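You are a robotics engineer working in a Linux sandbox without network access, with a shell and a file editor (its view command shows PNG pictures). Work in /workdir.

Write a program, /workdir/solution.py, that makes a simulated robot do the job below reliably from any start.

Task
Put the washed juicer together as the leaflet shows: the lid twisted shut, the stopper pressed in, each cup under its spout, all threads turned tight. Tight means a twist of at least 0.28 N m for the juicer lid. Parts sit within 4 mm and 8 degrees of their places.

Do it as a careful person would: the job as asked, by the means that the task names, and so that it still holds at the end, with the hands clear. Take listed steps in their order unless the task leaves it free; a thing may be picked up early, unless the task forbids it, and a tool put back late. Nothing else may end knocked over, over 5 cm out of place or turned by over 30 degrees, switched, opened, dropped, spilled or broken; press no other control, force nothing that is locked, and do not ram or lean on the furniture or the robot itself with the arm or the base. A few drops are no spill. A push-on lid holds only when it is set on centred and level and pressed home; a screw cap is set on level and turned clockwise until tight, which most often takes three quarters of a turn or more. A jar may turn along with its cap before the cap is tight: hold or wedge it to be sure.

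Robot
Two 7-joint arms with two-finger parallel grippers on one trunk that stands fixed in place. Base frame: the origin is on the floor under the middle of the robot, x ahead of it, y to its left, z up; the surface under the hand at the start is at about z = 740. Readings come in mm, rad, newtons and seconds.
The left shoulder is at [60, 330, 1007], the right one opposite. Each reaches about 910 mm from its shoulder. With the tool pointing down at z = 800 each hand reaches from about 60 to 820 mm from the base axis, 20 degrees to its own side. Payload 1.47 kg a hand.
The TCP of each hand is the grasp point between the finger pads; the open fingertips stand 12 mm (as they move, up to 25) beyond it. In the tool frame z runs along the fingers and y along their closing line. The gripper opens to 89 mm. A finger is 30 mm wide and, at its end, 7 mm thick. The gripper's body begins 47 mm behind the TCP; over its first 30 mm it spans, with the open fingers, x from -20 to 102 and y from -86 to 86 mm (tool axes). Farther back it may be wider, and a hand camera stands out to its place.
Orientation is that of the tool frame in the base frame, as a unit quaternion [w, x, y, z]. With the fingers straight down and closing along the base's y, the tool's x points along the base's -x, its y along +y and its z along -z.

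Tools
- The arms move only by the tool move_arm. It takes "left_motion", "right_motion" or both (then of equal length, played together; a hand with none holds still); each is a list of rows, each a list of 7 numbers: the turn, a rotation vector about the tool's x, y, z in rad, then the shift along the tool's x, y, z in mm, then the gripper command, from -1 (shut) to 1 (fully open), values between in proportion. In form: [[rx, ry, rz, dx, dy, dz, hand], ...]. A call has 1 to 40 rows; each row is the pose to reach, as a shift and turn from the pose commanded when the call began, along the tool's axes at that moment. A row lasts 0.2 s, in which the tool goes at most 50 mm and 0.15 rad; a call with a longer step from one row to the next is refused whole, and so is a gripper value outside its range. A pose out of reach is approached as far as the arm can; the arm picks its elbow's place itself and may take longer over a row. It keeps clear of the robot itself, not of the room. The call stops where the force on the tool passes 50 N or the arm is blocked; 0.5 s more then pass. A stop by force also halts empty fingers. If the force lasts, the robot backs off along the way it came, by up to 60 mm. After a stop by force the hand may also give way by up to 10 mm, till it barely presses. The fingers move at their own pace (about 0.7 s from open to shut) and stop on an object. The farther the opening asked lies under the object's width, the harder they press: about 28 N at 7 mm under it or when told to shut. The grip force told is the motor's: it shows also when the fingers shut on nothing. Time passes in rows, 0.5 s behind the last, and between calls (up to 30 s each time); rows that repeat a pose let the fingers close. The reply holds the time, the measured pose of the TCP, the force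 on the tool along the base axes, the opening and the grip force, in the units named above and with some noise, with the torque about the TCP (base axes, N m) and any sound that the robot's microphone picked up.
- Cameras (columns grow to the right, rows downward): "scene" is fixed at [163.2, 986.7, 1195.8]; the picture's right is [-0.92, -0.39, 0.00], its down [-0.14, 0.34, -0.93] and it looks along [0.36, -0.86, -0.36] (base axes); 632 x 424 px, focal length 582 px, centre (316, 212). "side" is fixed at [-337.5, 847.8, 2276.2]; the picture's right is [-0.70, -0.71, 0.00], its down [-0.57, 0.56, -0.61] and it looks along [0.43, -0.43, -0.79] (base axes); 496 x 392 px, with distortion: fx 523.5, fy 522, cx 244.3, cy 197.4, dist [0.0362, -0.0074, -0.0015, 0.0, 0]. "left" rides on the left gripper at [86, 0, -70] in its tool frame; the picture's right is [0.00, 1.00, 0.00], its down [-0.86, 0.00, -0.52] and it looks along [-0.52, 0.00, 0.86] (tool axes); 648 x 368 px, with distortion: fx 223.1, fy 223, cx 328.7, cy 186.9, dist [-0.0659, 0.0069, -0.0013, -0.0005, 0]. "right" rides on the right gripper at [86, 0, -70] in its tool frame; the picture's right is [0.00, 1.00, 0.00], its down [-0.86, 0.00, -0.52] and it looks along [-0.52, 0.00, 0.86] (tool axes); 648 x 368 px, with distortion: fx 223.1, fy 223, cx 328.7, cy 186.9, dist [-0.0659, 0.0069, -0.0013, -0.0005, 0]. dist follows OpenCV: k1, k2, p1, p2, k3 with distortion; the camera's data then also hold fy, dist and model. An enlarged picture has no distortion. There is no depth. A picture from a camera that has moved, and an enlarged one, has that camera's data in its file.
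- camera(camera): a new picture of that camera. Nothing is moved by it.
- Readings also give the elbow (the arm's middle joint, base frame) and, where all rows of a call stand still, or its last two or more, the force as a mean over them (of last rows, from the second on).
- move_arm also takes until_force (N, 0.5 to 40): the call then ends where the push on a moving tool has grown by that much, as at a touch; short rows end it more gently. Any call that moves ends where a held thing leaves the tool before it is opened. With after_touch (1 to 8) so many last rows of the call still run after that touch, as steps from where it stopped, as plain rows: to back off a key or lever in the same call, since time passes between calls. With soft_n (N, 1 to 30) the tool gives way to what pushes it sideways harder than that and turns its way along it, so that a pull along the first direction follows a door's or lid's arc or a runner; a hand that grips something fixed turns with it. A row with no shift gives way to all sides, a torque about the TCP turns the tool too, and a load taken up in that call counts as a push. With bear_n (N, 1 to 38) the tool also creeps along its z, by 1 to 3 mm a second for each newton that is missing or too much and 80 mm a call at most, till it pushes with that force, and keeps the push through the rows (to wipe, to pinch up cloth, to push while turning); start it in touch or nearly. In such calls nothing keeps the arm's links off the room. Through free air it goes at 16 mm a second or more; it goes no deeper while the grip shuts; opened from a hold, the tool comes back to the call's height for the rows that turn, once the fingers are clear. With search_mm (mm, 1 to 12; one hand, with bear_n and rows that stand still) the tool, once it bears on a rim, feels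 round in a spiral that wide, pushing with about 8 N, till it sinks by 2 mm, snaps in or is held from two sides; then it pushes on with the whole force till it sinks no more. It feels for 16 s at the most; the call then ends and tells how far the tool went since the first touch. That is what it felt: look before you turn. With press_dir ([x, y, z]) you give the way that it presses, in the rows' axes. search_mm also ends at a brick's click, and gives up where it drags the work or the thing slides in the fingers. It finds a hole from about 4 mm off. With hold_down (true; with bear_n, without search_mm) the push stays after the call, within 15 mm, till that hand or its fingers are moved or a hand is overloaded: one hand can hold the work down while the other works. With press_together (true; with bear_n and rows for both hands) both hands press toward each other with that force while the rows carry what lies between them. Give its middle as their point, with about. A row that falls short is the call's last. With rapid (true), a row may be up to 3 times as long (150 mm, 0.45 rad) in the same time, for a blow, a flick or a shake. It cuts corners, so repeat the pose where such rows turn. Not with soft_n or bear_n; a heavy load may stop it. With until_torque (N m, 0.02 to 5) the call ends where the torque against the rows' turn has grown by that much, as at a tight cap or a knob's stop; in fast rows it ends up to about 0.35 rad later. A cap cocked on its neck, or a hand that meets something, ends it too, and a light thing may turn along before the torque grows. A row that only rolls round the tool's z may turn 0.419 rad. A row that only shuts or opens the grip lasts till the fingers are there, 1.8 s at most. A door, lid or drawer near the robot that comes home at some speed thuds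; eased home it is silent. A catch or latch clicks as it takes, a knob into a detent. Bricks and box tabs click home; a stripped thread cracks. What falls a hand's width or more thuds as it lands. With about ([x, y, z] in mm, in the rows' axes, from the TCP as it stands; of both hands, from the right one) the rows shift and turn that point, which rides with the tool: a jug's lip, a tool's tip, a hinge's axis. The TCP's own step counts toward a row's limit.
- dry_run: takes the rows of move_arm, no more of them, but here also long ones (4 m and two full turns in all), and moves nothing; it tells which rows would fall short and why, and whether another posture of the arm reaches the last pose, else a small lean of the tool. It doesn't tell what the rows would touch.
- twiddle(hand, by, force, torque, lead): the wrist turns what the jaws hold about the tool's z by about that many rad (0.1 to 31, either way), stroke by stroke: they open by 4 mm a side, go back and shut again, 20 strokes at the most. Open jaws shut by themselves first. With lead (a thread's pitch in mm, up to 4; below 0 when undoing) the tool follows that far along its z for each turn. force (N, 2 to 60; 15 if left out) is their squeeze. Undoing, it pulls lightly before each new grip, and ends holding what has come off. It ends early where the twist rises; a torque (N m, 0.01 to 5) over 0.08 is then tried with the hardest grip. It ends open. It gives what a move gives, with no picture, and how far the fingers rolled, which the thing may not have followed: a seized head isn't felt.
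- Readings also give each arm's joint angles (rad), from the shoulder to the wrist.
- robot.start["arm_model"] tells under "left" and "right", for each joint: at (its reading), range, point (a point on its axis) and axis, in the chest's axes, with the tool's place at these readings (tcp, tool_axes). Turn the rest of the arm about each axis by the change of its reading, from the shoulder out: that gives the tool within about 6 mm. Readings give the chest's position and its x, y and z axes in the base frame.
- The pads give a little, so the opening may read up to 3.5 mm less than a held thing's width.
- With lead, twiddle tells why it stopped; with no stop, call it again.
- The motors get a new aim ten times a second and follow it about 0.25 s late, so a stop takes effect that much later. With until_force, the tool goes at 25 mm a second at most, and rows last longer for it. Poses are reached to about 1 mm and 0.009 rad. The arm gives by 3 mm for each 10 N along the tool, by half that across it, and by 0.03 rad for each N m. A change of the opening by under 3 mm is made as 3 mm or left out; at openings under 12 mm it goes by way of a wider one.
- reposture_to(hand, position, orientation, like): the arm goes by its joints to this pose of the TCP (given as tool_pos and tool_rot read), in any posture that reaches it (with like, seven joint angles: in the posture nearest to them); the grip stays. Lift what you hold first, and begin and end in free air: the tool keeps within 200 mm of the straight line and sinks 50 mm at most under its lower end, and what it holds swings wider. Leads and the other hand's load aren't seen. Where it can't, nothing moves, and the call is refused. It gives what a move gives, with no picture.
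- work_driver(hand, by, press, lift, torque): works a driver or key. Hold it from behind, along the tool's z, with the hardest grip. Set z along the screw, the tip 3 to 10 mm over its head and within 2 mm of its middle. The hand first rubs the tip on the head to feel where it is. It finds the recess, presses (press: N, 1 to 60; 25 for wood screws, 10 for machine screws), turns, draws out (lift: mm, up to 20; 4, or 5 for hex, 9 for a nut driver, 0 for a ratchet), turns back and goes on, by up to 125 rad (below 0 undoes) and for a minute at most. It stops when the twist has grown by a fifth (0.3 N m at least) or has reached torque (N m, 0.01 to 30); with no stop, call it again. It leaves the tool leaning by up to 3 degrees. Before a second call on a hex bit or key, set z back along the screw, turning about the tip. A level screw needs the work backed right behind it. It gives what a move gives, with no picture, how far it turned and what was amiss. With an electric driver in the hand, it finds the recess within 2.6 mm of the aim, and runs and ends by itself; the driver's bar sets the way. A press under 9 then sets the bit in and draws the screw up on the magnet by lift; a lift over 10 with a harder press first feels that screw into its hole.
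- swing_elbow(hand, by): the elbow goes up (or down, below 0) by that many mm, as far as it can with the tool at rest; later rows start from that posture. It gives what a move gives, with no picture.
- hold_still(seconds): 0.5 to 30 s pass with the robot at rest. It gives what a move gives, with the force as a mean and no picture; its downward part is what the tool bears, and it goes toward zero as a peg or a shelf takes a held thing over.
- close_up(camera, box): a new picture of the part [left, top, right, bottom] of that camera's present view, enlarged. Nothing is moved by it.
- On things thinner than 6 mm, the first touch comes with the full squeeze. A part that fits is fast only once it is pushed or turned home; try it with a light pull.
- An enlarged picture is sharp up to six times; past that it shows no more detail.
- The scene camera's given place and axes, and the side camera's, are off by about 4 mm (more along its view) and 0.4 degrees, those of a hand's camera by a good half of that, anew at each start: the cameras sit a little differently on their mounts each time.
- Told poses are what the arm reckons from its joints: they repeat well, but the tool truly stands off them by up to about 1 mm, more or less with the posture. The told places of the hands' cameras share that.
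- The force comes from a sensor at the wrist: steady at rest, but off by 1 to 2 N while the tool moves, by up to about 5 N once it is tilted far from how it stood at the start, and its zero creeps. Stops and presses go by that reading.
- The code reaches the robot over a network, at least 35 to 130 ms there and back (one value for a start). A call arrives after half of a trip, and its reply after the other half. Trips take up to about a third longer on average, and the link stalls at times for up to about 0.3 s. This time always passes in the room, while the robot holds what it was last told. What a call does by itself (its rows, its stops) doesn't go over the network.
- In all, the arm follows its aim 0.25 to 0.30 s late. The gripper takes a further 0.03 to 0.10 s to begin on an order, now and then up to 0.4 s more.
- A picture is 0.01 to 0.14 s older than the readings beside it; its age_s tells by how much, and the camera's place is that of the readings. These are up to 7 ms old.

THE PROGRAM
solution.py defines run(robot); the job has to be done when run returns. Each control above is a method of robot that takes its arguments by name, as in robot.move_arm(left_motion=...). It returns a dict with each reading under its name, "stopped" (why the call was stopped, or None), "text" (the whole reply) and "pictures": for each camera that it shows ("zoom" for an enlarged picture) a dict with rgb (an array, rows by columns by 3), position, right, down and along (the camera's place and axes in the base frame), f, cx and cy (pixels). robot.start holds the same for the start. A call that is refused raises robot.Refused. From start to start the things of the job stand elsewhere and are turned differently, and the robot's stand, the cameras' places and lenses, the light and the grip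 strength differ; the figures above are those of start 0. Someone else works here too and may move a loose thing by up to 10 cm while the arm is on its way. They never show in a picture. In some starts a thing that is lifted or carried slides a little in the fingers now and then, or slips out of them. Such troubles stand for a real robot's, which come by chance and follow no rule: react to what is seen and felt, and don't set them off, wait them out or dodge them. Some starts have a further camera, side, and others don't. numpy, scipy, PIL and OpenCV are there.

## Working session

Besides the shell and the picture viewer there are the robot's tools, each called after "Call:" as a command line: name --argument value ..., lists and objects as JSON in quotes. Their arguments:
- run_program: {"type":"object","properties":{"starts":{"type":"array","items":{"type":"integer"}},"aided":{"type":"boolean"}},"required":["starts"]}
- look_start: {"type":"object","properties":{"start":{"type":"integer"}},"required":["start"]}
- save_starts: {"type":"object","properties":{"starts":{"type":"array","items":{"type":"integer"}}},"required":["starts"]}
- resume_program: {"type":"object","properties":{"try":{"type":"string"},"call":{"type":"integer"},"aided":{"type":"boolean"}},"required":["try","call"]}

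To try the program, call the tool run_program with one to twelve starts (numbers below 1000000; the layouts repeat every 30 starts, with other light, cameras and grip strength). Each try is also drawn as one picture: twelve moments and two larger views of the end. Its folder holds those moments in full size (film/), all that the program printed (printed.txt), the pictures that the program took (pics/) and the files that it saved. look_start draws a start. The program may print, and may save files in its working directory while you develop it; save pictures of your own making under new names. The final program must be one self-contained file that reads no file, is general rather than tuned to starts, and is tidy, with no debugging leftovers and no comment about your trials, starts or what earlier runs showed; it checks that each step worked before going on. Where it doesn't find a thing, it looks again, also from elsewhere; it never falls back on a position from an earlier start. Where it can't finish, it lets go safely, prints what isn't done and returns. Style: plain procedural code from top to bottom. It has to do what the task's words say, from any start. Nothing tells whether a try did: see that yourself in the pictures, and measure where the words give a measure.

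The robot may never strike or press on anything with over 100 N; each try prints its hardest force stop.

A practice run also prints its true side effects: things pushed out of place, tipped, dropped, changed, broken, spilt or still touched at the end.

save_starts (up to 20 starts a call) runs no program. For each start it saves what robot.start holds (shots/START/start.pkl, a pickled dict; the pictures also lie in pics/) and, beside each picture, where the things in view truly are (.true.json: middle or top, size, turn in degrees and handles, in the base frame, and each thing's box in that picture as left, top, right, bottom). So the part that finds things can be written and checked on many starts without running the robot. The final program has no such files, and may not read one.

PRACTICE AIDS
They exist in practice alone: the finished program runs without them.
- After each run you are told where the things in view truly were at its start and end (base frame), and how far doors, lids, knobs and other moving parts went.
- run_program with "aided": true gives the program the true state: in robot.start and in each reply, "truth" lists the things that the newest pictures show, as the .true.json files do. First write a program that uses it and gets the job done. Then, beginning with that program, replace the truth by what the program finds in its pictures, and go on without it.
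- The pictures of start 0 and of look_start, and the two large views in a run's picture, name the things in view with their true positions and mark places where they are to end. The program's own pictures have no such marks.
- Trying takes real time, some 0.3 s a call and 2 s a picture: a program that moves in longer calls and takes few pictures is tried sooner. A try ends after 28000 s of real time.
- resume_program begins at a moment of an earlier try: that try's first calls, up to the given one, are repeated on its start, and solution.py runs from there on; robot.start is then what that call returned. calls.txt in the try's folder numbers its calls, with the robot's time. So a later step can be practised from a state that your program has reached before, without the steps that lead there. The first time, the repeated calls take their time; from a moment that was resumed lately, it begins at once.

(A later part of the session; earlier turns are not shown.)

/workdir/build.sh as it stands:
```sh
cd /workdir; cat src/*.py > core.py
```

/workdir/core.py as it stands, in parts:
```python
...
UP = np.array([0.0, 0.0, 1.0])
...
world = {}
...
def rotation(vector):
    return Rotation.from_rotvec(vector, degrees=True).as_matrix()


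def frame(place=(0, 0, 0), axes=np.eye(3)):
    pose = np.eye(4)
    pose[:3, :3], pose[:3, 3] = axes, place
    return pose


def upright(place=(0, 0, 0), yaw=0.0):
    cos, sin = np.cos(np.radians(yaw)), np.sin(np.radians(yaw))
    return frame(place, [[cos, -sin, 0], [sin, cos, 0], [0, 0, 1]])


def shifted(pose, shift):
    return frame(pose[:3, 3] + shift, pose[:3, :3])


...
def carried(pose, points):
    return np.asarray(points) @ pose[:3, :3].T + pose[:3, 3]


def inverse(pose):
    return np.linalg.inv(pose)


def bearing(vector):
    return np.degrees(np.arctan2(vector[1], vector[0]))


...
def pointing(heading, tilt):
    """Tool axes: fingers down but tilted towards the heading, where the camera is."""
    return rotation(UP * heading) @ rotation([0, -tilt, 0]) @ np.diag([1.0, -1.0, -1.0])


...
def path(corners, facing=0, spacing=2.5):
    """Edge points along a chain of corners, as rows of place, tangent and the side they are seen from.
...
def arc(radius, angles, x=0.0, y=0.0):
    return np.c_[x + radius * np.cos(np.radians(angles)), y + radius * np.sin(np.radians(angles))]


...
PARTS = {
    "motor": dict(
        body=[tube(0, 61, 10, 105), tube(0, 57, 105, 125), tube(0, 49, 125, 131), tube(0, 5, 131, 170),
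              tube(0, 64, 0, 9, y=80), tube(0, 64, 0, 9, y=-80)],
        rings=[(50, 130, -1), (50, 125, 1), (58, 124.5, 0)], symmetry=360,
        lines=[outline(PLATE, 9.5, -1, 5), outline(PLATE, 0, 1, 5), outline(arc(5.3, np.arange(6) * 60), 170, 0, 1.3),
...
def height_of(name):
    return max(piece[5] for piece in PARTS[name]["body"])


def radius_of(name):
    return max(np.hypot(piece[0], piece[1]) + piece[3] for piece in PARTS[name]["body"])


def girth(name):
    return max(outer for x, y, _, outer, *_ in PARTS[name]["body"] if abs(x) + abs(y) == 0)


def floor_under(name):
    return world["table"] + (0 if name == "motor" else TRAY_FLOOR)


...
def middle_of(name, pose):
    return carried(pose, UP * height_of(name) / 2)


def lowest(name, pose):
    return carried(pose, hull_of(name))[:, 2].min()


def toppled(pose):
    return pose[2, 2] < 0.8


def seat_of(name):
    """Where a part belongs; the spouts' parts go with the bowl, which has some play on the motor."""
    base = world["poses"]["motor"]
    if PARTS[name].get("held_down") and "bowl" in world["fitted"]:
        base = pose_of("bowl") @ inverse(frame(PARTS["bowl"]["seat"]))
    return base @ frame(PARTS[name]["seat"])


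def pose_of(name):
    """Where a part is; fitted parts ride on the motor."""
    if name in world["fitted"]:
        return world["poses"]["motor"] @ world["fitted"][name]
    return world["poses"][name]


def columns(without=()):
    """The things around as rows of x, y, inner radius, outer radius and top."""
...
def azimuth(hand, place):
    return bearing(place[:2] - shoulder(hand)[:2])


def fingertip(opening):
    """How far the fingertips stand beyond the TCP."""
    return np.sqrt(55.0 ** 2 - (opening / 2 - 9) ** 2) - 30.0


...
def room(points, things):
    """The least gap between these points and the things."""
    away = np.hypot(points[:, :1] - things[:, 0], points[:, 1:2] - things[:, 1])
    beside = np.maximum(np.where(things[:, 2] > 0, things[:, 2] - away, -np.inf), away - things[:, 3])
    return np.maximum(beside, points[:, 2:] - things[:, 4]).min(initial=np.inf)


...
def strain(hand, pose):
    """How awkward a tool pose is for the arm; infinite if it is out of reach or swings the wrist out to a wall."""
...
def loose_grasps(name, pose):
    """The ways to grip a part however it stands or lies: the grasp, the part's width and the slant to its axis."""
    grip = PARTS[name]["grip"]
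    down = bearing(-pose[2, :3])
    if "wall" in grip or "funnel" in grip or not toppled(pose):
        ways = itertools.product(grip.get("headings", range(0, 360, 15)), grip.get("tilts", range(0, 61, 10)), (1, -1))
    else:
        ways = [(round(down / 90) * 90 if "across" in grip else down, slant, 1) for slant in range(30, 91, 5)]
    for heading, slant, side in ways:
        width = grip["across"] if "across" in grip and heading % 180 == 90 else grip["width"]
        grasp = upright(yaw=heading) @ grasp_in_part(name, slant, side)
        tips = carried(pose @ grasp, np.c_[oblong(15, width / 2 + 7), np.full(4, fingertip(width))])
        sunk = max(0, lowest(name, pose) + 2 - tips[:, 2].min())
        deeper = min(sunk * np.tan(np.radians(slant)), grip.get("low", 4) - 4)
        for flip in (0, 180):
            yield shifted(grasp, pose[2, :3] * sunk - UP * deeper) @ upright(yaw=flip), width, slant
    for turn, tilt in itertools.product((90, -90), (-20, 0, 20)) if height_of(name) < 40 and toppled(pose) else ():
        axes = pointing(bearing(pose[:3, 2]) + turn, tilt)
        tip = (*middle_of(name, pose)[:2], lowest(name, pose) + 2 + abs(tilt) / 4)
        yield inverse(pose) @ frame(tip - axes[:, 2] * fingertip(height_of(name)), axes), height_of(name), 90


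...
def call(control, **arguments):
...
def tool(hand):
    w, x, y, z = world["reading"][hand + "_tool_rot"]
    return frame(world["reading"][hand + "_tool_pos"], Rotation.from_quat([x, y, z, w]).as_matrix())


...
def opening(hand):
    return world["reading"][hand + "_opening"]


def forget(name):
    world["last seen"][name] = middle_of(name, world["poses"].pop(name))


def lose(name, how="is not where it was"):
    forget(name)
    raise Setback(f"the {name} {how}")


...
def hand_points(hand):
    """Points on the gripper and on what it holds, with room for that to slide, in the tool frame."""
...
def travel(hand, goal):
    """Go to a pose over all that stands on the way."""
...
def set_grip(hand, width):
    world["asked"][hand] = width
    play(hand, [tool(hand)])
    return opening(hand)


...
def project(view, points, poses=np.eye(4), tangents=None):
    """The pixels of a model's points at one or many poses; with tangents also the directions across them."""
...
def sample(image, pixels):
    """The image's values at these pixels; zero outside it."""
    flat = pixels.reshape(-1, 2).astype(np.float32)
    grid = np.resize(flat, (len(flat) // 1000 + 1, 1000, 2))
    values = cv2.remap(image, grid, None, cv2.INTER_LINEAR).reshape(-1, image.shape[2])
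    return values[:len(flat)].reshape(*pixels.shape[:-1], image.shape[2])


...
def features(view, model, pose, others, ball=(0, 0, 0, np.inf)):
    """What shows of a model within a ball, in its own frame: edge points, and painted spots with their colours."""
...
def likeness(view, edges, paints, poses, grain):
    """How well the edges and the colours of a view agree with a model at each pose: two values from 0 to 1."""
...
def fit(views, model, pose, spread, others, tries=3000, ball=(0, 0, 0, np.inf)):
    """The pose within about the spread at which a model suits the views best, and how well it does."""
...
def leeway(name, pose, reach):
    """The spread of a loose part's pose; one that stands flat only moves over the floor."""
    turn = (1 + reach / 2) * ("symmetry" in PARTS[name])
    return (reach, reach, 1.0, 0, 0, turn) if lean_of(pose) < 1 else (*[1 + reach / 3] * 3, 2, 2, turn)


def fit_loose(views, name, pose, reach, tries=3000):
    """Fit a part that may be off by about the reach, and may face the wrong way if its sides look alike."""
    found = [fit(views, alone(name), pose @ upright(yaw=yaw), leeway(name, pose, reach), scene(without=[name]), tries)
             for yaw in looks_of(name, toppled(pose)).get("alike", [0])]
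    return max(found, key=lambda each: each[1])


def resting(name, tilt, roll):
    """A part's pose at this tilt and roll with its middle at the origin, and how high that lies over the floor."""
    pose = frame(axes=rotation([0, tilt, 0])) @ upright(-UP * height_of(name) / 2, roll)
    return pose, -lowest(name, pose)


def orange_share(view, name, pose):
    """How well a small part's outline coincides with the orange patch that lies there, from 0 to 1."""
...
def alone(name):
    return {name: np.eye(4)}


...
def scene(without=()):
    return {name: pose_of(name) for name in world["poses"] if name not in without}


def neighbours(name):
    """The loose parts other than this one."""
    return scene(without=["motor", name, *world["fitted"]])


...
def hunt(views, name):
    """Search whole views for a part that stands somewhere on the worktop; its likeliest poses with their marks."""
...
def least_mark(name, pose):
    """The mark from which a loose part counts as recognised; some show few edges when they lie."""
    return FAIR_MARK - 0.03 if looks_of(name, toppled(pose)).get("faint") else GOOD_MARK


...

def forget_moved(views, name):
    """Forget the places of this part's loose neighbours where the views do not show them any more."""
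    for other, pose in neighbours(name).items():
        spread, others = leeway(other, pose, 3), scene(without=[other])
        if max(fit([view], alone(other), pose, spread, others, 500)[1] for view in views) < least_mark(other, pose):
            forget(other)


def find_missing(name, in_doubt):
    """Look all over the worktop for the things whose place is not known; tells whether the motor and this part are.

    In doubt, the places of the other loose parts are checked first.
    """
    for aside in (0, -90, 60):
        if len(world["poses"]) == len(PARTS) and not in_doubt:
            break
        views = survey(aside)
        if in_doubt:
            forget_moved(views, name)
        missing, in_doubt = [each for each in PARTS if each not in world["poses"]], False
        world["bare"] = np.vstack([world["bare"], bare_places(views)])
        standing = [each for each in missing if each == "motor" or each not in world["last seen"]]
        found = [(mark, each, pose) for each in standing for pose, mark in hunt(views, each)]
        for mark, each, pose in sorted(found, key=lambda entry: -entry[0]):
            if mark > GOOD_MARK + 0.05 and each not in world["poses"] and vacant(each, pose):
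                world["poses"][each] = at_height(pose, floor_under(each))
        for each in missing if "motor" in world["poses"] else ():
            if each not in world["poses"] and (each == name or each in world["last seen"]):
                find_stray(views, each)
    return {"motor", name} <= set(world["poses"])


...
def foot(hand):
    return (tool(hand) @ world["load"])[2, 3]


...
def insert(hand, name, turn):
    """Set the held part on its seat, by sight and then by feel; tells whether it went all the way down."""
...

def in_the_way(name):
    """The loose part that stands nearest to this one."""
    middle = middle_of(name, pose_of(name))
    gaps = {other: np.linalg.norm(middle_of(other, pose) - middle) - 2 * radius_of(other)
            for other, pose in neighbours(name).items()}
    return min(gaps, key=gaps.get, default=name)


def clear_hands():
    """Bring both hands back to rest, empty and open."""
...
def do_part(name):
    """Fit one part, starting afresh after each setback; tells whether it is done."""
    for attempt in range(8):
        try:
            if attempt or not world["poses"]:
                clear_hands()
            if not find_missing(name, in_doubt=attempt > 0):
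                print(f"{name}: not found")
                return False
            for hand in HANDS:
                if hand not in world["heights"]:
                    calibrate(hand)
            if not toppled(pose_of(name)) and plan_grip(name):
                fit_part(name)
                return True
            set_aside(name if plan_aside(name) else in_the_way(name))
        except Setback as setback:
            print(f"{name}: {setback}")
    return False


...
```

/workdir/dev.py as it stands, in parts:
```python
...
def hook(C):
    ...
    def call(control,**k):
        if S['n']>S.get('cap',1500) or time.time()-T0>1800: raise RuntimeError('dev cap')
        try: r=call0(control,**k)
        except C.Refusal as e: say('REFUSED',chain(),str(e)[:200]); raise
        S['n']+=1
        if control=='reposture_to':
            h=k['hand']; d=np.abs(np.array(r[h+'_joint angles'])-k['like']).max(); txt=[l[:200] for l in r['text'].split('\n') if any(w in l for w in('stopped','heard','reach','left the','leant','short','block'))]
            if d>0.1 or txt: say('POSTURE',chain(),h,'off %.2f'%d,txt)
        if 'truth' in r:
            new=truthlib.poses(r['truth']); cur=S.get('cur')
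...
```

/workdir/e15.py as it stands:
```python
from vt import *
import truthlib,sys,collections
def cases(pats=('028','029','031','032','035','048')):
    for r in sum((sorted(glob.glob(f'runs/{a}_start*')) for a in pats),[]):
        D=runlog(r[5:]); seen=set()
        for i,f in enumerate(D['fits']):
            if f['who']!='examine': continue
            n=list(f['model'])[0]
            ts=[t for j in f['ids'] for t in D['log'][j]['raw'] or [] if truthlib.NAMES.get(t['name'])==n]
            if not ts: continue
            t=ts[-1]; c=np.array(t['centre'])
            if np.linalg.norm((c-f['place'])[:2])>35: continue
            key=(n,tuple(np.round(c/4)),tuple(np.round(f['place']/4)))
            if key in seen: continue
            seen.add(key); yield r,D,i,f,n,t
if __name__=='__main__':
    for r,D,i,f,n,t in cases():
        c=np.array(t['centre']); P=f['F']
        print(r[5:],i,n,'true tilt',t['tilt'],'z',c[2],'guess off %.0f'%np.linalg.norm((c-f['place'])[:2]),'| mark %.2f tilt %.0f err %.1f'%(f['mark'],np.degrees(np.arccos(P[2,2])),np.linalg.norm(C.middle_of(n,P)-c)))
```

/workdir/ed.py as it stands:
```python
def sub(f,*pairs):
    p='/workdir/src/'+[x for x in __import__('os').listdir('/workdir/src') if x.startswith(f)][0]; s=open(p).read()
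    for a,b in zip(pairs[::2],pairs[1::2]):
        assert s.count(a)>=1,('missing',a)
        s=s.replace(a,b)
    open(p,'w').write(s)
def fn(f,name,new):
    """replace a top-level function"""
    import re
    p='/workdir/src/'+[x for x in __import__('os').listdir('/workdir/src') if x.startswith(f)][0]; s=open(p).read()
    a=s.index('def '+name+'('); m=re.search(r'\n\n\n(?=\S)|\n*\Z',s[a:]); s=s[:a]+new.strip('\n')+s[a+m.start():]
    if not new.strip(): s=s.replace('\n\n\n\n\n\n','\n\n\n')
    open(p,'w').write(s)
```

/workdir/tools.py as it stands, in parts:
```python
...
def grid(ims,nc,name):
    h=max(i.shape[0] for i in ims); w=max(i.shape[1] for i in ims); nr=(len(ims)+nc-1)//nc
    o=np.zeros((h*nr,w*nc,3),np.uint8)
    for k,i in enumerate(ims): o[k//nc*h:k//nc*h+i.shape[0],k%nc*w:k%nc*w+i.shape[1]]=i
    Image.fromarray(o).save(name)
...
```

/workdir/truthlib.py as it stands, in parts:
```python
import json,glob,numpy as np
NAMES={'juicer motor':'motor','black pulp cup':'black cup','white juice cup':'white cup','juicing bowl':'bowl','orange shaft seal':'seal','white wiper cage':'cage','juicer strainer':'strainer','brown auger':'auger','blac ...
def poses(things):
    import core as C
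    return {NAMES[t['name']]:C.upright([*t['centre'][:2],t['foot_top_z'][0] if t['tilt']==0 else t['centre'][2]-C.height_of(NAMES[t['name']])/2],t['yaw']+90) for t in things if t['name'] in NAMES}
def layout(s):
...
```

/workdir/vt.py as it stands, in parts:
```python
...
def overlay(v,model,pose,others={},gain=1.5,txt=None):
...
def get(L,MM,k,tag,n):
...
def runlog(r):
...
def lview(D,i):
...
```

```bash
cd /workdir; cat > e16.py <<'E'
from vt import *
import truthlib,sys,collections
# true slide of each part in the hand between the take picture and the first check_load picture
S=collections.defaultdict(list)
for r in sum((sorted(glob.glob(f'runs/{a}_start*')) for a in ('020','021','022','023','026','027','030','031','032','033','034','035','036','038','039','045','048')),[]):
    try: D=runlog(r[5:])
    except Exception: continue
    L=D['log']
    for i,l in enumerate(L):
        if l['tag']!='check_load' or L[i-1]['tag']!='take': continue
        h=l['hand']; n=l['holding'][h]
        t=[t for t in l['raw'] or [] if truthlib.NAMES.get(t['name'])==n]
        fs=[f for f in D['fits'] if f['who']=='check_load' and f['ids']==[i]]
        if not t or not fs: continue
        f=fs[0]; P=f['pose']@f['model'][n]
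        S[n].append(round(C.middle_of(n,P)[2]-(D['table']-740)-t[0]['centre'][2],0))
for n in S: print(n,len(S[n]),dict(sorted(collections.Counter(int(x) for x in S[n]).items())))
E
python e16.py
```

```text
black cup 44 {-1: 6, 0: 26, 1: 9, 2: 1, 6: 1, 32: 1}
white cup 44 {-1: 4, 0: 17, 1: 18, 2: 2, 7: 1, 30: 1, 32: 1}
bowl 44 {-2: 1, -1: 2, 0: 10, 1: 16, 2: 5, 3: 2, 4: 2, 5: 2, 6: 2, 7: 1, 10: 1}
seal 44 {-5: 1, -4: 3, -3: 1, -2: 1, -1: 17, 0: 15, 1: 5, 2: 1}
stopper 44 {-1: 6, 0: 27, 1: 9, 2: 1, 3: 1}
gate 45 {-1: 1, 0: 19, 1: 18, 3: 2, 4: 2, 5: 3}
cage 41 {-4: 1, -2: 3, -1: 12, 0: 16, 1: 7, 2: 1, 7: 1}
strainer 40 {-3: 1, -2: 4, -1: 10, 0: 15, 1: 7, 2: 2, 3: 1}
auger 40 {-1: 11, 0: 24, 1: 3, 2: 1, 4: 1}
lid 40 {-1: 9, 0: 18, 1: 5, 2: 2, 3: 1, 5: 2, 6: 2, 38: 1}
hopper 42 {-1: 2, 0: 8, 1: 22, 2: 7, 3: 2, 5: 1}
pusher 39 {-2: 2, -1: 11, 0: 17, 1: 5, 3: 2, 7: 1, 12: 1}
```

```bash
cd /workdir; cat > e17.py <<'E'
from vt import *
import truthlib
D=runlog('048_start252')
print('".".join',[ (k,[n for n in C.PARTS if n not in s['poses']]) for k,s in D['snap'].items()][:6])
ids=[i for i,l in enumerate(D['log']) if l['tag']=='survey']
C.world.update(poses={},fitted={},pressing={}); C.world['last seen']={}
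s0=list(D['snap'].values())[0]
for n in [n for n in C.PARTS if n not in s0['poses']]:
    for k in range(0,12,4):
        vs=[lview(D,i) for i in ids[k:k+4]]
        if k: C.world['poses']={a:b for a,b in s0['poses'].items()}
        T=D['log'][ids[3]]['truth'][n]
        print(n,k,[(round(float(m),2),int(np.linalg.norm((p-T)[:2,3]))) for p,m in C.hunt(vs,n)])
for r in ('048_start257','048_start204','048_start230','048_start252'):
    D=runlog(r); out=[]; last=None
    for l in D['log']:
        t={truthlib.NAMES.get(t['name']):t for t in l['raw'] or []}
        if 'cage' in t and 'bowl' in t and t['cage']['centre'][2]>800:
            k=(l['tag'],[v for v in l['holding'].values() if v],t['cage']['yaw']-t['bowl']['yaw'],t['cage']['centre'][2])
            if k[2:]!=last: out.append(k); last=k[2:]
    print(r,out)
E
python e17.py
```

```text
".".join [(106, ['lid']), (190, ['lid']), (260, []), (299, []), (350, []), (406, [])]
lid 0 [(0.3, 0), (0.17, 647), (0.19, 351), (0.21, 611), (0.17, 138), (0.14, 346), (0.18, 469)]
lid 4 [(0.7, 356), (0.57, 436), (0.38, 1), (0.54, 359), (0.41, 341), (0.53, 369), (0.69, 366)]
lid 8 [(0.29, 0), (0.24, 619), (0.13, 652), (0.21, 622), (0.15, 131), (0.19, 196), (0.21, 483)]
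048_start257 [('check_load', ['cage'], 0.0, 1016.0), ('check_load', ['cage'], 0.0, 975.0), ('find_stack', [], 1.0, 909.0), ('find_stack', [], 2.0, 909.0), ('find_stack', [], 3.0, 909.0)]
048_start204 [('check_load', ['cage'], 1.0, 1016.0), ('check_load', ['cage'], -1.0, 976.0), ('find_stack', [], -2.0, 909.0), ('find_stack', [], -4.0, 909.0)]
048_start230 [('check_load', ['cage'], 0.0, 1017.0), ('check_load', ['cage'], 0.0, 976.0), ('find_stack', [], -2.0, 909.0)]
048_start252 [('check_load', ['cage'], 0.0, 1014.0), ('check_load', ['cage'], -1.0, 975.0), ('find_stack', [], 0.0, 909.0), ('find_stack', [], 1.0, 909.0), ('find_stack', [], 0.0, 909.0)]
```

```bash
cd /workdir; cat > e18.py <<'E'
from vt import *
D=runlog('048_start252')
ids=[i for i,l in enumerate(D['log']) if l['tag']=='survey']
C.world.update(poses={},fitted={},pressing={}); C.world['last seen']={}
T=D['log'][ids[3]]['truth']['lid']; ims=[]
for i in (ids[0],ids[1],ids[4],ids[8]):
    v=lview(D,i); P,m=C.fit_loose([v],'lid',T,2,500); e,p=C.features(v,C.alone('lid'),P,{}); s,c=C.likeness(v,e,p,P[None],.8)
    ims.append(overlay(v,C.alone('lid'),P,txt=f'm{m:.2f} s{s[0]:.2f} c{c[0]:.2f}'))
    print((C.sample(v['colours'],C.project(v,p[:,:3],P))-C.world['worktop']['left']).mean(0) if len(p) else None)
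tools.grid(ims,2,'m.png')
E
python e18.py; grep -h "sight lid\|take lid" runs/04[58]*/dev.txt | cut -c1-50
```

```text
[-0.35  0.43 -0.25]
[-0.35  0.43 -0.28]
[-0.35  0.44 -0.18]
[-0.35  0.43 -0.27]
[520] #176 sight lid mark 0.52 chg [-1.5  0.4 -0.7
[524] #177 take lid mark 0.51 chg [-0.1 -0.1 -0.1 
[696] #245 sight lid mark 0.53 chg [-4.3 -2.1 -0.4
[700] #246 take lid mark 0.53 chg [ 0.  -0.1  0.3 
[482] #176 sight lid mark 0.52 chg [0.3 5.1 0.  0.
[486] #177 take lid mark 0.52 chg [-0.1  0.   0.3 
[591] #178 sight lid mark 0.42 chg [ 0.2 -0.5 -0.4
[595] #179 take lid mark 0.42 chg [ 0.1 -0.   0.1 
[499] #176 sight lid mark 0.48 chg [-5.6 -3.   0. 
[503] #177 take lid mark 0.47 chg [-0.3  0.1  0.3 
```

View /workdir/m.png

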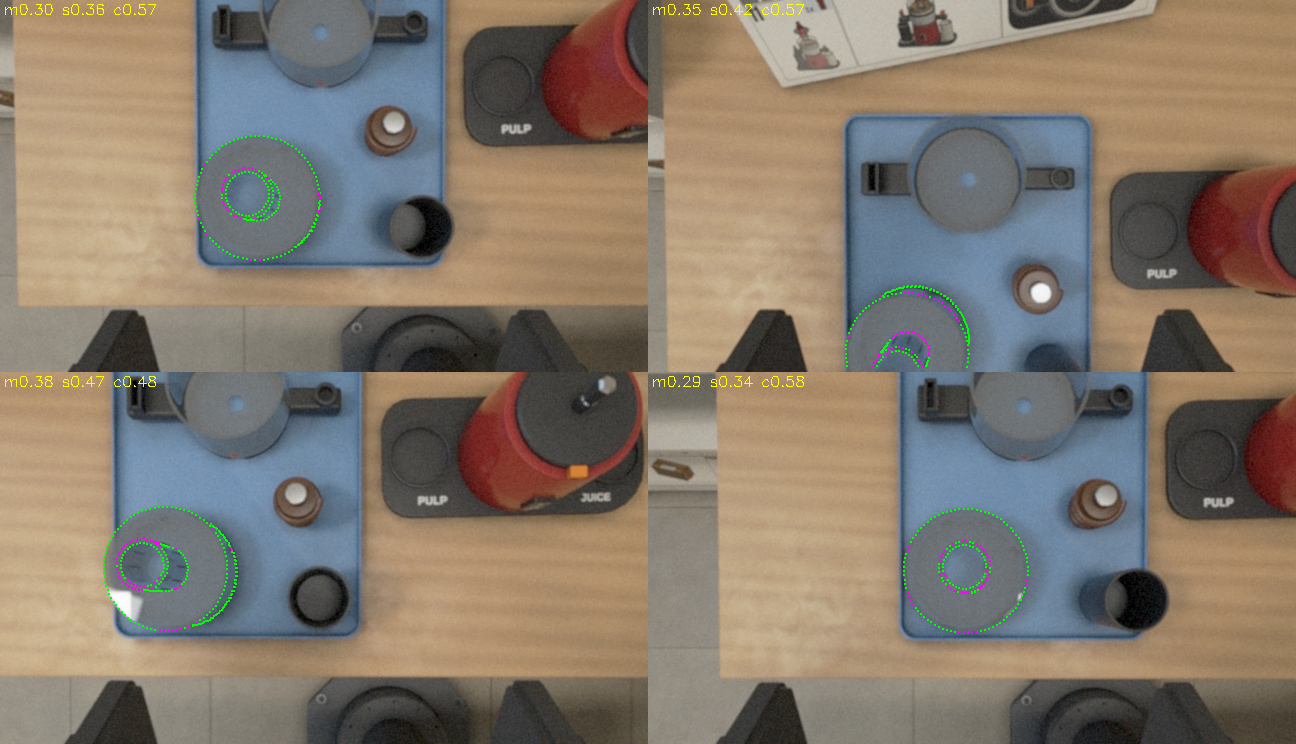

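```bash
cd /workdir; cp core.py core_v5.py; python - <<'E'
from ed import *
fn('e','fit_fallen','''
def fit_fallen(views, name, place, reach, tries):
    """Fit a part near a place, trying each way that it may stand, lean or lie there."""
    part = PARTS[name]

    def fitted(pose, middle, spread):
        middle, mark = fit(views, {name: pose}, middle, spread, scene(without=[name]), tries)
        if part["paint"][0][0] == "orange":
            mark *= 0.2 + np.mean([orange_share(view, name, middle @ pose) for view in views])
        return dict(rank=mark * (1 + 0.4 * toppled(middle @ pose)), pose=pose, middle=middle, mark=mark)

    ways = [(0, 0, heading) for heading in range(0, part.get("symmetry", 30), 30)]
    ways += [(*rest, heading) for rest in part.get("fallen", {}).get("rests", []) for heading in range(0, 360, 30)]
    found = []
    for tilt, roll, heading in ways:
        pose, height = resting(name, tilt, roll)
        spread = (reach, reach, 3, *((3, 6, 10) if tilt else (6, 6, 10 * ("symmetry" in part))))
        z = place[2] if place[2] > world["table"] + 60 else floor_under(name) + height + 1
        found.append(fitted(pose, upright((*place[:2], z), heading), spread))
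    best, step = max(found, key=lambda each: each["rank"]), height_of(name) / 5
    # A part that lies also suits the views fairly well end for end, or shifted along its axis.
    for flip, shift in itertools.product((0, 180), range(-2, 3)) if toppled(best["pose"]) else ():
        found.append(fitted(best["pose"], best["middle"] @ upright((shift * step, 0, 0), flip), (step / 3, 2, 2, 3, 4, 4)))
    best = max(found, key=lambda each: each["rank"])
    return best["middle"] @ best["pose"], best["mark"]
''')
E
sh build.sh; cat > e19.py <<'E'
import sys
from vt import *
import e15, core_v5 as O
O.world=C.world
which=int(sys.argv[1]); rng=np.random.default_rng(1)
cs=[c for c in e15.cases(('028','029','048')) if 45<c[5]['tilt']<120 and c[5]['centre'][2]<790 and not (c[0].endswith('204') and c[2]==201)]
for k,(r,D,i,f,n,t) in enumerate(cs):
    offs=rng.normal(size=(3,2)); offs=offs/np.linalg.norm(offs,axis=1,keepdims=True)*np.array([[0.12],[0.2],[0.3]])*C.height_of(n)
    if k%2!=which: continue
    vs=[lview(D,j) for j in f['ids']]; c=np.array(t['centre'],float)
    C.world.update(poses=dict(f['others']),fitted={},pressing={})
    size=np.hypot(C.height_of(n)/2,C.radius_of(n)); out=[]
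    for M in (O,C):
        o=[]
        for off in list(offs)+[(f['place']-c)[:2]]:
            P,m=M.fit_fallen(vs,n,c+np.r_[off,0],4+size/12,1500)
            o.append('%.2f/%.0f'%(m,np.linalg.norm(C.middle_of(n,P)-c)))
        out.append(' '.join(o))
    print(r[5:],i,n,t['tilt'],' | '.join(out),flush=True)
E
(OMP_NUM_THREADS=1 timeout 560 python e19.py 0 > o0.txt 2>&1 &  OMP_NUM_THREADS=1 timeout 560 python e19.py 1 > o1.txt 2>&1; wait); cat o0.txt o1.txt
```

```text
028_start0 101 stopper 90 0.47/2 0.47/2 0.47/2 0.46/1 | 0.47/2 0.48/2 0.48/4 0.47/2
028_start13 82 stopper 90 0.36/1 0.37/1 0.36/1 0.38/1 | 0.37/1 0.38/2 0.37/1 0.37/2
029_start0 100 gate 90 0.39/0 0.40/0 0.40/1 0.38/0 | 0.40/1 0.39/1 0.40/1 0.40/1
028_start0 104 gate 104 0.50/1 0.50/1 0.47/1 0.48/2 | 0.50/1 0.51/2 0.49/1 0.49/1
028_start13 180 hopper 61 0.55/1 0.56/1 0.55/1 0.55/1 | 0.56/1 0.55/1 0.56/1 0.55/1
029_start0 149 strainer 69 0.39/1 0.16/8 0.25/3 0.39/1 | 0.42/1 0.41/1 0.39/1 0.41/1
029_start0 274 hopper 60 0.45/1 0.46/2 0.38/1 0.45/1 | 0.46/2 0.47/2 0.47/2 0.47/1
```

```bash
cd /workdir; sed -i "s/    if k%2!=which: continue/    if k%2!=which or n not in ('auger','pusher'): continue/" e19.py; (OMP_NUM_THREADS=1 timeout 560 python e19.py 0 > o0.txt 2>&1 &  OMP_NUM_THREADS=1 timeout 560 python e19.py 1 > o1.txt 2>&1; wait); cat o0.txt o1.txt
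```

```text
029_start0 161 auger 85 0.40/1 0.40/1 0.32/14 0.42/1 | 0.41/1 0.44/1 0.43/1 0.43/1
029_start0 302 pusher 85 0.36/1 0.36/2 0.37/1 0.36/1 | 0.36/1 0.36/1 0.36/1 0.36/1
029_start14 171 auger 85 0.38/1 0.38/1 0.21/4 0.38/1 | 0.38/1 0.39/1 0.38/1 0.38/1
029_start17 229 auger 85 0.37/0 0.41/0 0.22/3 0.37/1 | 0.40/0 0.41/0 0.40/0 0.39/0
048_start204 202 auger 85 0.28/4 0.37/1 0.26/2 0.28/15 | 0.38/1 0.38/1 0.36/2 0.37/1
```

```bash
cd /workdir; python - <<'E'
from ed import *
sub('e','''        found.append(fitted(best["pose"], best["middle"] @ upright((shift * step, 0, 0), flip), (step / 3, 2, 2, 3, 4, 4)))
''','''        middle = best["middle"] @ upright((shift * step, 0, 0), flip)
        found.append(fitted(best["pose"], middle, (step / 3, 2, 2, 3, 4, 4)))
''')
fn('f','forget_moved','''
def forget_doubtful(views, name):
    """Forget the places of this part's neighbours where the views do not show them, and its own if it has toppled."""
    for other, pose in neighbours(name).items():
        spread, others = leeway(other, pose, 3), scene(without=[other])
        if max(fit([view], alone(other), pose, spread, others, 500)[1] for view in views) < least_mark(other, pose):
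            forget(other)
    if name in world["poses"] and toppled(pose_of(name)):
        forget(name)
''')
sub('f','forget_moved(views, name)','forget_doubtful(views, name)',
 'In doubt, the places of the other loose parts are checked first.','In doubt, the known places are checked first.',
 '''    for aside in (0, -90, 60):
        if len(world''','''    for aside, last_chance in ((0, False), (-90, False), (60, True)):
        if len(world''',
 '(each == name or each in world["last seen"]):','(last_chance or each == name or each in world["last seen"]):')
sub('c','''    for turn, tilt in itertools.product((90, -90), (-20, 0, 20)) if height_of(name) < 40 and toppled(pose) else ():
        axes = pointing(bearing(pose[:3, 2]) + turn, tilt)
        tip = (*middle_of(name, pose)[:2], lowest(name, pose) + 2 + abs(tilt) / 4)
        yield inverse(pose) @ frame(tip - axes[:, 2] * fingertip(height_of(name)), axes), height_of(name), 90
''','''    if toppled(pose):
        yield from lying_grasps(name, pose)


def lying_grasps(name, pose):
    """Grips from above on a part that lies: end to end if it is short, or across its body if that is slim."""
    *_, radius, bottom, top = PARTS[name]["body"][0]
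    if height_of(name) < 40:
        place, width, turns, rise = middle_of(name, pose), height_of(name), (90, -90), 2
    elif girth(name) < 30:
        place, width, turns, rise = carried(pose, UP * (bottom + top) / 2), 2 * radius, (0, 180), radius - 14
    else:
        return
    for turn, tilt in itertools.product(turns, (-40, -20, 0, 20, 40)):
        axes = pointing(bearing(pose[:3, 2]) + turn, tilt)
        tip = (*place[:2], lowest(name, pose) + max(rise, 2 + abs(tilt) / 4))
        yield inverse(pose) @ frame(tip - axes[:, 2] * fingertip(width), axes), width, 90
''')
fn('g','in_the_way','''
def in_the_way(name):
    """The loose part that stands nearest to this one, if it is near enough to hinder the hand; else the part itself."""
    middle = middle_of(name, pose_of(name))
    gaps = {other: np.linalg.norm(middle_of(other, pose) - middle) - 2 * radius_of(other)
            for other, pose in neighbours(name).items()}
    return min((other for other in gaps if gaps[other] < 90), key=gaps.get, default=name)
''')
sub('g','for attempt in range(8):','for attempt in range(12):')
E
sh build.sh; awk 'length>120' core.py; grep -n "def pointing" -A6 src/a_base.py; cat tplan.py | head -40
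```

```text
114:def pointing(heading, tilt):
115-    """Tool axes: fingers down but tilted towards the heading, where the camera is."""
116-    return rotation(UP * heading) @ rotation([0, -tilt, 0]) @ np.diag([1.0, -1.0, -1.0])
117-
118-
import core as C, numpy as np, time, sys
from truthlib import *
for s in range(30):
    P=layout(s)
    if len(P)<13: print(s,'missing',set(C.PARTS)-set(P))
    C.world.update(poses=P,fitted={},table=740.,pressing={},**{'failed grips':[]})
    out=[];t=time.time()
    for n in C.ORDER:
        if n not in P: P[n]=C.seat_of(n); C.world['fitted'][n]=C.frame(C.PARTS[n]['seat']); continue
        g=C.plan_grip(n)
        if g is None: out.append(n[:4]+' NONE')
        else:
            a=P[n]@g['grasp']; b=C.seat_of(n)@C.upright(yaw=g['turn'])@g['grasp']
            out.append('%s %s%d %d>%d c%.0f'%(n[:3],g['hand'][0].upper(),round(C.lean_of(a)),C.yaw_of(a),C.yaw_of(b),g['cost']))
        C.world['fitted'][n]=C.frame(C.PARTS[n]['seat'])
    print(s,'|'.join(out),'%.0fs'%(time.time()-t))
```

```bash
cd /workdir; cat > inject2.py <<'E'
"""dev: let parts fall on their way, then go on with the job"""
import core as C, dev, numpy as np, traceback, sys
def run(robot):
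    S,save=dev.hook(C); W=C.world; S['cap']=2600
    rng=np.random.default_rng(int(robot.start['pictures']['left']['rgb'].sum()))
    left={'auger':2,'pusher':1}; left[rng.choice(['black cup','white cup','strainer','hopper','gate','stopper'])]=1
    take0=C.take; dp=C.do_part
    def take(name,planner):
        plan=take0(name,planner)
        if left.get(name) and planner is C.plan_grip:
            left[name]-=1; h=plan['hand']; T=C.tool(h)
            for _ in range(50):
                tilt=rng.uniform(0,20) if name in('stopper','gate','hopper') else rng.uniform(15,35); a=C.azimuth(h,T[:3,3])-90+rng.uniform(-100,100)
                G=C.shifted(T,C.UP*(rng.uniform(800,880)-C.foot(h))+(C.seat_of(name)-T)[:3,3]*(1,1,0)*rng.uniform(0,0.6)); G[:3,:3]=C.rotation(np.r_[C.arc(tilt,a)[0],0])@G[:3,:3]
                if C.strain(h,G)<10 and C.room(C.carried(G,C.hand_points(h)),C.columns([name])*(1,1,0,1,1))>5: C.travel(h,G); break
            W['poses'][name]=C.tool(h)@W['load']; W['holding'][h]=None
            C.set_grip(h,C.opening(h)+6); C.call('hold_still',seconds=0.5); S['say']('DROP',name,round(tilt))
            C.lose(name,'was dropped on purpose')
        return plan
    C.take=take
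    def do_part(name):
        if not dp(name):
            S['say']('SETBACK GAVE UP',name,S['rawall'].get(name))
            try: C.clear_hands()
            except C.Setback as e: print('clear',e)
            if name not in W['poses']: W['poses'][name]=C.upright((2000,0,0))
            if name in('bowl','lid','hopper'): return False
        return True
    C.do_part=do_part
    try: C.run(robot)
    except Exception: traceback.print_exc(file=sys.stdout)
    finally: S['say']('end',list(C.world['fitted']),'table',C.world['table'],'elbow',S['elbow']); save()
E
sed -i 's/time.time()-T0>1800/time.time()-T0>2700/' dev.py
cat > solution.py <<'E'
import sys; sys.path.insert(0,'/workdir')
import inject2
def run(robot): inject2.run(robot)
E
```

```text
(no output)
```

Call:
run_program --starts '[252,204,2,5,8,13,16,21,26,29]' --aided true

```text
start 252: the program ran to its end; ended at 1769 s after 1131 calls; force stops 0; side effects: none; picture: runs/049_start252/film.png
truly, at the start (base frame, mm): juicer motor middle [546.0, -30.0, 825.0], turned -89.0 degrees; black pulp cup middle [388.0, 183.0, 794.0], turned -90.0 degrees; white juice cup middle [387.0, -443.0, 794.0], turned -93.0 degrees; juicing bowl middle [600.0, 275.0, 777.0], turned -90.0 degrees; orange shaft seal middle [517.0, -254.0, 748.0], turned -93.0 degrees; white wiper cage middle [618.0, -286.0, 776.0], turned -93.0 degrees; juicer strainer middle [613.0, -434.0, 782.0], turned -93.0 degrees; brown auger middle [486.0, 205.0, 784.0], turned -90.0 degrees; black hopper middle [415.0, -274.0, 765.0], turned -93.0 degrees; red pusher middle [491.0, -448.0, 790.0], turned -93.0 degrees; orange pulp gate middle [468.0, -374.0, 762.0], turned -93.0 degrees; juicer lid middle [418.0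, 338.0, 798.0], turned -90.0 degrees; orange juice stopper middle [504.0, -319.0, 757.0], turned -93.0 degrees; green tray middle [514.0, -354.0, 748.0], turned -93.0 degrees; blue tray middle [508.0, 275.0, 746.0], turned -90.0 degrees
truly, at the end (base frame, mm): juicer motor middle [546.0, -30.0, 825.0], turned -89.0 degrees; black pulp cup middle [545.0, 73.0, 800.0], turned -117.0 degrees; white juice cup middle [549.0, -134.0, 800.0], turned -17.0 degrees; juicing bowl middle [547.0, -30.0, 898.0], turned -88.0 degrees; orange shaft seal middle [547.0, -30.0, 881.0], turned -56.0 degrees; white wiper cage middle [547.0, -30.0, 909.0], turned -123.0 degrees; juicer strainer middle [548.0, -30.0, 915.0], turned -45.0 degrees; brown auger middle [547.0, -31.0, 927.0], turned -89.0 degrees; black hopper middle [548.0, -31.0, 1034.0], turned -79.0 degrees; red pusher middle [380.0, 51.0, 761.0], turned 61.0 degrees; orange pulp gate middle [544.0, 69.0, 907.0], turned -88.0 degrees; juicer lid middle [547.0, -30.0, 975.0], turned 72.0 degrees; orange juice stopper middle [550.0, -128.0, 905.0], turned -75.0 degrees; blue tray middle [508.0, 275.0, 746.0], turned -90.0 degrees; tea towel middle [100.0, -725.0, 999.0], its own corners [[316.0, -719.0, 847.0], [-103.0, -713.0, 833.0], [-112.0, -732.0, 852.0], [295.0, -741.0, 835.0]], 6% lying open; green tray middle [481.0, -368.0, 748.0], turned -91.0 degrees
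auger: the auger was dropped on purpose
auger: it was not recognised in the fingers
auger: the auger was dropped on purpose
hopper: the hopper was dropped on purpose
pusher: the pusher was dropped on purpose
Traceback (most recent call last):
  File "/workdir/inject2.py", line 30, in run
    try: C.run(robot)
         ~~~~~^^^^^^^
  File "/workdir/core.py", line 1713, in run
    if not do_part(name):
           ~~~~~~~^^^^^^
  File "/workdir/inject2.py", line 22, in do_part
    if not dp(name):
           ~~^^^^^^
  File "/workdir/core.py", line 1689, in do_part
    if not find_missing(name, in_doubt=attempt > 0):
           ~~~~~~~~~~~~^^^^^^^^^^^^^^^^^^^^^^^^^^^^
  File "/workdir/core.py", line 1269, in find_missing
    find_stray(views, each)
    ~~~~~~~~~~^^^^^^^^^^^^^
  File "/workdir/core.py", line 1233, in find_stray
    pose, mark = examine(name, place)
                 ~~~~~~~^^^^^^^^^^^^^
  File "/workdir/dev.py", line 101, in examine
    P,m=ex(name,place); t=[t for t in S.get('raw') or [] if truthlib.NAMES.get(t['name'])==name]
        ~~^^^^^^^^^^^^
  File "/workdir/core.py", line 1214, in examine
    travel(hand, view_pose(hand, place, pointing(azimuth(hand, place) + aside, tilt), 130 + size))
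    ~~~~~~^^^^^^^^^^^^^^^^^^^^^^^^^^^^^^^^^^^^^^^^^^^^^^^^^^^^^^^^^^^^^^^^^^^^^^^^^^^^^^^^^^^^^^^^
  File "/workdir/core.py", line 775, in travel
    follow_by_joints(hand, poses)
    ~~~~~~~~~~~~~~~~^^^^^^^^^^^^^
  File "/workdir/core.py", line 736, in follow_by_joints
    reposture(hand, piece[-1], posture(hand, piece[-1], joints_of(hand)))
    ~~~~~~~~~^^^^^^^^^^^^^^^^^^^^^^^^^^^^^^^^^^^^^^^^^^^^^^^^^^^^^^^^^^^^
  File "/workdir/core.py", line 721, in reposture
    reply = call("reposture_to", hand=hand, position=goal[:3, 3].tolist(), orientation=[w, x, y, z],
  File "/workdir/dev.py", line 21, in call
    if S['n']>S.get('cap',1500) or time.time()-T0>2700: raise RuntimeError('dev cap')
                                                        ^^^^^^^^^^^^^^^^^^^^^^^^^^^^^
RuntimeError: dev cap

start 204: the program ran to its end; ended at 1509 s after 951 calls; force stops 0; side effects: juicer auger on the floor; picture: runs/049_start204/film.png
truly, at the start (base frame, mm): juicer motor middle [550.0, -33.0, 825.0], turned -92.0 degrees; black pulp cup middle [388.0, 183.0, 794.0], turned -90.0 degrees; white juice cup middle [386.0, -450.0, 794.0], turned -90.0 degrees; juicing bowl middle [600.0, 275.0, 777.0], turned -90.0 degrees; orange shaft seal middle [506.0, -255.0, 748.0], turned -90.0 degrees; white wiper cage middle [608.0, -282.0, 776.0], turned -90.0 degrees; juicer strainer middle [611.0, -430.0, 782.0], turned -90.0 degrees; brown auger middle [486.0, 205.0, 784.0], turned -90.0 degrees; black hopper middle [405.0, -280.0, 765.0], turned -90.0 degrees; red pusher middle [490.0, -450.0, 790.0], turned -90.0 degrees; orange pulp gate middle [463.0, -377.0, 762.0], turned -90.0 degrees; juicer lid middle [418.0, 338.0, 798.0], turned -90.0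 degrees; orange juice stopper middle [496.0, -320.0, 757.0], turned -90.0 degrees; green tray middle [508.0, -355.0, 748.0], turned -90.0 degrees; blue tray middle [508.0, 275.0, 746.0], turned -90.0 degrees
truly, at the end (base frame, mm): juicer motor middle [550.0, -33.0, 825.0], turned -92.0 degrees; black pulp cup middle [552.0, 71.0, 800.0], turned -171.0 degrees; white juice cup middle [547.0, -137.0, 800.0], turned -17.0 degrees; juicing bowl middle [551.0, -34.0, 898.0], turned -93.0 degrees; orange shaft seal middle [550.0, -34.0, 881.0], turned -71.0 degrees; white wiper cage middle [551.0, -34.0, 909.0], turned -93.0 degrees; juicer strainer middle [551.0, -35.0, 915.0], turned -49.0 degrees; brown auger middle [-46.0, 673.0, 23.0], turned 91.0 degrees; black hopper middle [550.0, -33.0, 1034.0], turned -62.0 degrees; red pusher middle [597.0, -381.0, 765.0], turned -111.0 degrees; orange pulp gate middle [556.0, 65.0, 907.0], turned -94.0 degrees; juicer lid middle [551.0, -34.0, 975.0], turned 68.0 degrees; orange juice stopper middle [545.0, -131.0, 905.0], turned -63.0 degrees; tea towel middle [100.0, -725.0, 999.0], its own corners [[316.0, -719.0, 847.0], [-103.0, -713.0, 833.0], [-112.0, -732.0, 852.0], [295.0, -741.0, 835.0]], 6% lying open
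black cup: the black cup was dropped on purpose
auger: the auger was dropped on purpose
auger: the auger was dropped on purpose
auger: not found
pusher: the pusher was dropped on purpose
Traceback (most recent call last):
  File "/workdir/inject2.py", line 30, in run
    try: C.run(robot)
         ~~~~~^^^^^^^
  File "/workdir/core.py", line 1713, in run
    if not do_part(name):
           ~~~~~~~^^^^^^
  File "/workdir/inject2.py", line 22, in do_part
    if not dp(name):
           ~~^^^^^^
  File "/workdir/core.py", line 1689, in do_part
    if not find_missing(name, in_doubt=attempt > 0):
           ~~~~~~~~~~~~^^^^^^^^^^^^^^^^^^^^^^^^^^^^
  File "/workdir/core.py", line 1269, in find_missing
    find_stray(views, each)
    ~~~~~~~~~~^^^^^^^^^^^^^
  File "/workdir/core.py", line 1233, in find_stray
    pose, mark = examine(name, place)
                 ~~~~~~~^^^^^^^^^^^^^
  File "/workdir/dev.py", line 101, in examine
    P,m=ex(name,place); t=[t for t in S.get('raw') or [] if truthlib.NAMES.get(t['name'])==name]
        ~~^^^^^^^^^^^^
  File "/workdir/core.py", line 1214, in examine
    travel(hand, view_pose(hand, place, pointing(azimuth(hand, place) + aside, tilt), 130 + size))
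    ~~~~~~^^^^^^^^^^^^^^^^^^^^^^^^^^^^^^^^^^^^^^^^^^^^^^^^^^^^^^^^^^^^^^^^^^^^^^^^^^^^^^^^^^^^^^^^
  File "/workdir/core.py", line 775, in travel
    follow_by_joints(hand, poses)
    ~~~~~~~~~~~~~~~~^^^^^^^^^^^^^
  File "/workdir/core.py", line 736, in follow_by_joints
    reposture(hand, piece[-1], posture(hand, piece[-1], joints_of(hand)))
    ~~~~~~~~~^^^^^^^^^^^^^^^^^^^^^^^^^^^^^^^^^^^^^^^^^^^^^^^^^^^^^^^^^^^^
  File "/workdir/core.py", line 721, in reposture
    reply = call("reposture_to", hand=hand, position=goal[:3, 3].tolist(), orientation=[w, x, y, z],
  File "/workdir/dev.py", line 21, in call
    if S['n']>S.get('cap',1500) or time.time()-T0>2700: raise RuntimeError('dev cap')
                                                        ^^^^^^^^^^^^^^^^^^^^^^^^^^^^^
RuntimeError: dev cap

start 2: the program ran to its end; ended at 1749 s after 1118 calls; force stops 0; side effects: none; picture: runs/049_start2/film.png
truly, at the start (base frame, mm): juicer motor middle [549.0, 118.0, 825.0], turned -88.0 degrees; black pulp cup middle [388.0, 333.0, 794.0], turned -90.0 degrees; white juice cup middle [386.0, -300.0, 794.0], turned -90.0 degrees; juicing bowl middle [600.0, 425.0, 777.0], turned -90.0 degrees; orange shaft seal middle [506.0, -105.0, 748.0], turned -90.0 degrees; white wiper cage middle [608.0, -132.0, 776.0], turned -90.0 degrees; juicer strainer middle [611.0, -280.0, 782.0], turned -90.0 degrees; brown auger middle [486.0, 355.0, 784.0], turned -90.0 degrees; black hopper middle [405.0, -130.0, 765.0], turned -90.0 degrees; red pusher middle [490.0, -300.0, 790.0], turned -90.0 degrees; orange pulp gate middle [463.0, -227.0, 762.0], turned -90.0 degrees; juicer lid middle [418.0, 488.0, 798.0], turned -90.0 degrees; orange juice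 stopper middle [496.0, -170.0, 757.0], turned -90.0 degrees; green tray middle [508.0, -205.0, 748.0], turned -90.0 degrees; blue tray middle [508.0, 425.0, 746.0], turned -90.0 degrees
truly, at the end (base frame, mm): juicer motor middle [602.0, 124.0, 825.0], turned -87.0 degrees; black pulp cup middle [596.0, 227.0, 800.0], turned -148.0 degrees; white juice cup middle [608.0, 19.0, 800.0], turned -28.0 degrees; juicing bowl middle [601.0, 123.0, 898.0], turned -89.0 degrees; orange shaft seal middle [601.0, 123.0, 881.0], turned -87.0 degrees; white wiper cage middle [600.0, 123.0, 909.0], turned 2.0 degrees; juicer strainer middle [601.0, 122.0, 915.0], turned -106.0 degrees; brown auger middle [601.0, 123.0, 927.0], turned -86.0 degrees; black hopper middle [601.0, 123.0, 1034.0], turned -121.0 degrees; red pusher middle [615.0, -168.0, 765.0], turned -148.0 degrees; orange pulp gate middle [599.0, 222.0, 907.0], turned -89.0 degrees; juicer lid middle [601.0, 123.0, 975.0], turned 41.0 degrees; orange juice stopper middle [603.0, 25.0, 905.0], turned -108.0 degrees; green tray middle [508.0, -205.0, 748.0], turned -90.0 degrees; tea towel middle [100.0, -575.0, 999.0], its own corners [[316.0, -569.0, 847.0], [-103.0, -563.0, 833.0], [-112.0, -582.0, 852.0], [295.0, -591.0, 835.0]], 6% lying open
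black cup: the motor is not where it was
stopper: the stopper was dropped on purpose
auger: the auger was dropped on purpose
auger: the auger was dropped on purpose
auger: it was not recognised in the fingers
pusher: the pusher was dropped on purpose
pusher: the pusher slipped out of the fingers
Traceback (most recent call last):
  File "/workdir/inject2.py", line 30, in run
    try: C.run(robot)
         ~~~~~^^^^^^^
  File "/workdir/core.py", line 1713, in run
    if not do_part(name):
           ~~~~~~~^^^^^^
  File "/workdir/inject2.py", line 22, in do_part
    if not dp(name):
           ~~^^^^^^
  File "/workdir/core.py", line 1688, in do_part
    clear_hands()
    ~~~~~~~~~~~^^
  File "/workdir/core.py", line 1679, in clear_hands
    rest(hand)
    ~~~~^^^^^^
  File "/workdir/core.py", line 791, in rest
    travel(hand, goal)
    ~~~~~~^^^^^^^^^^^^
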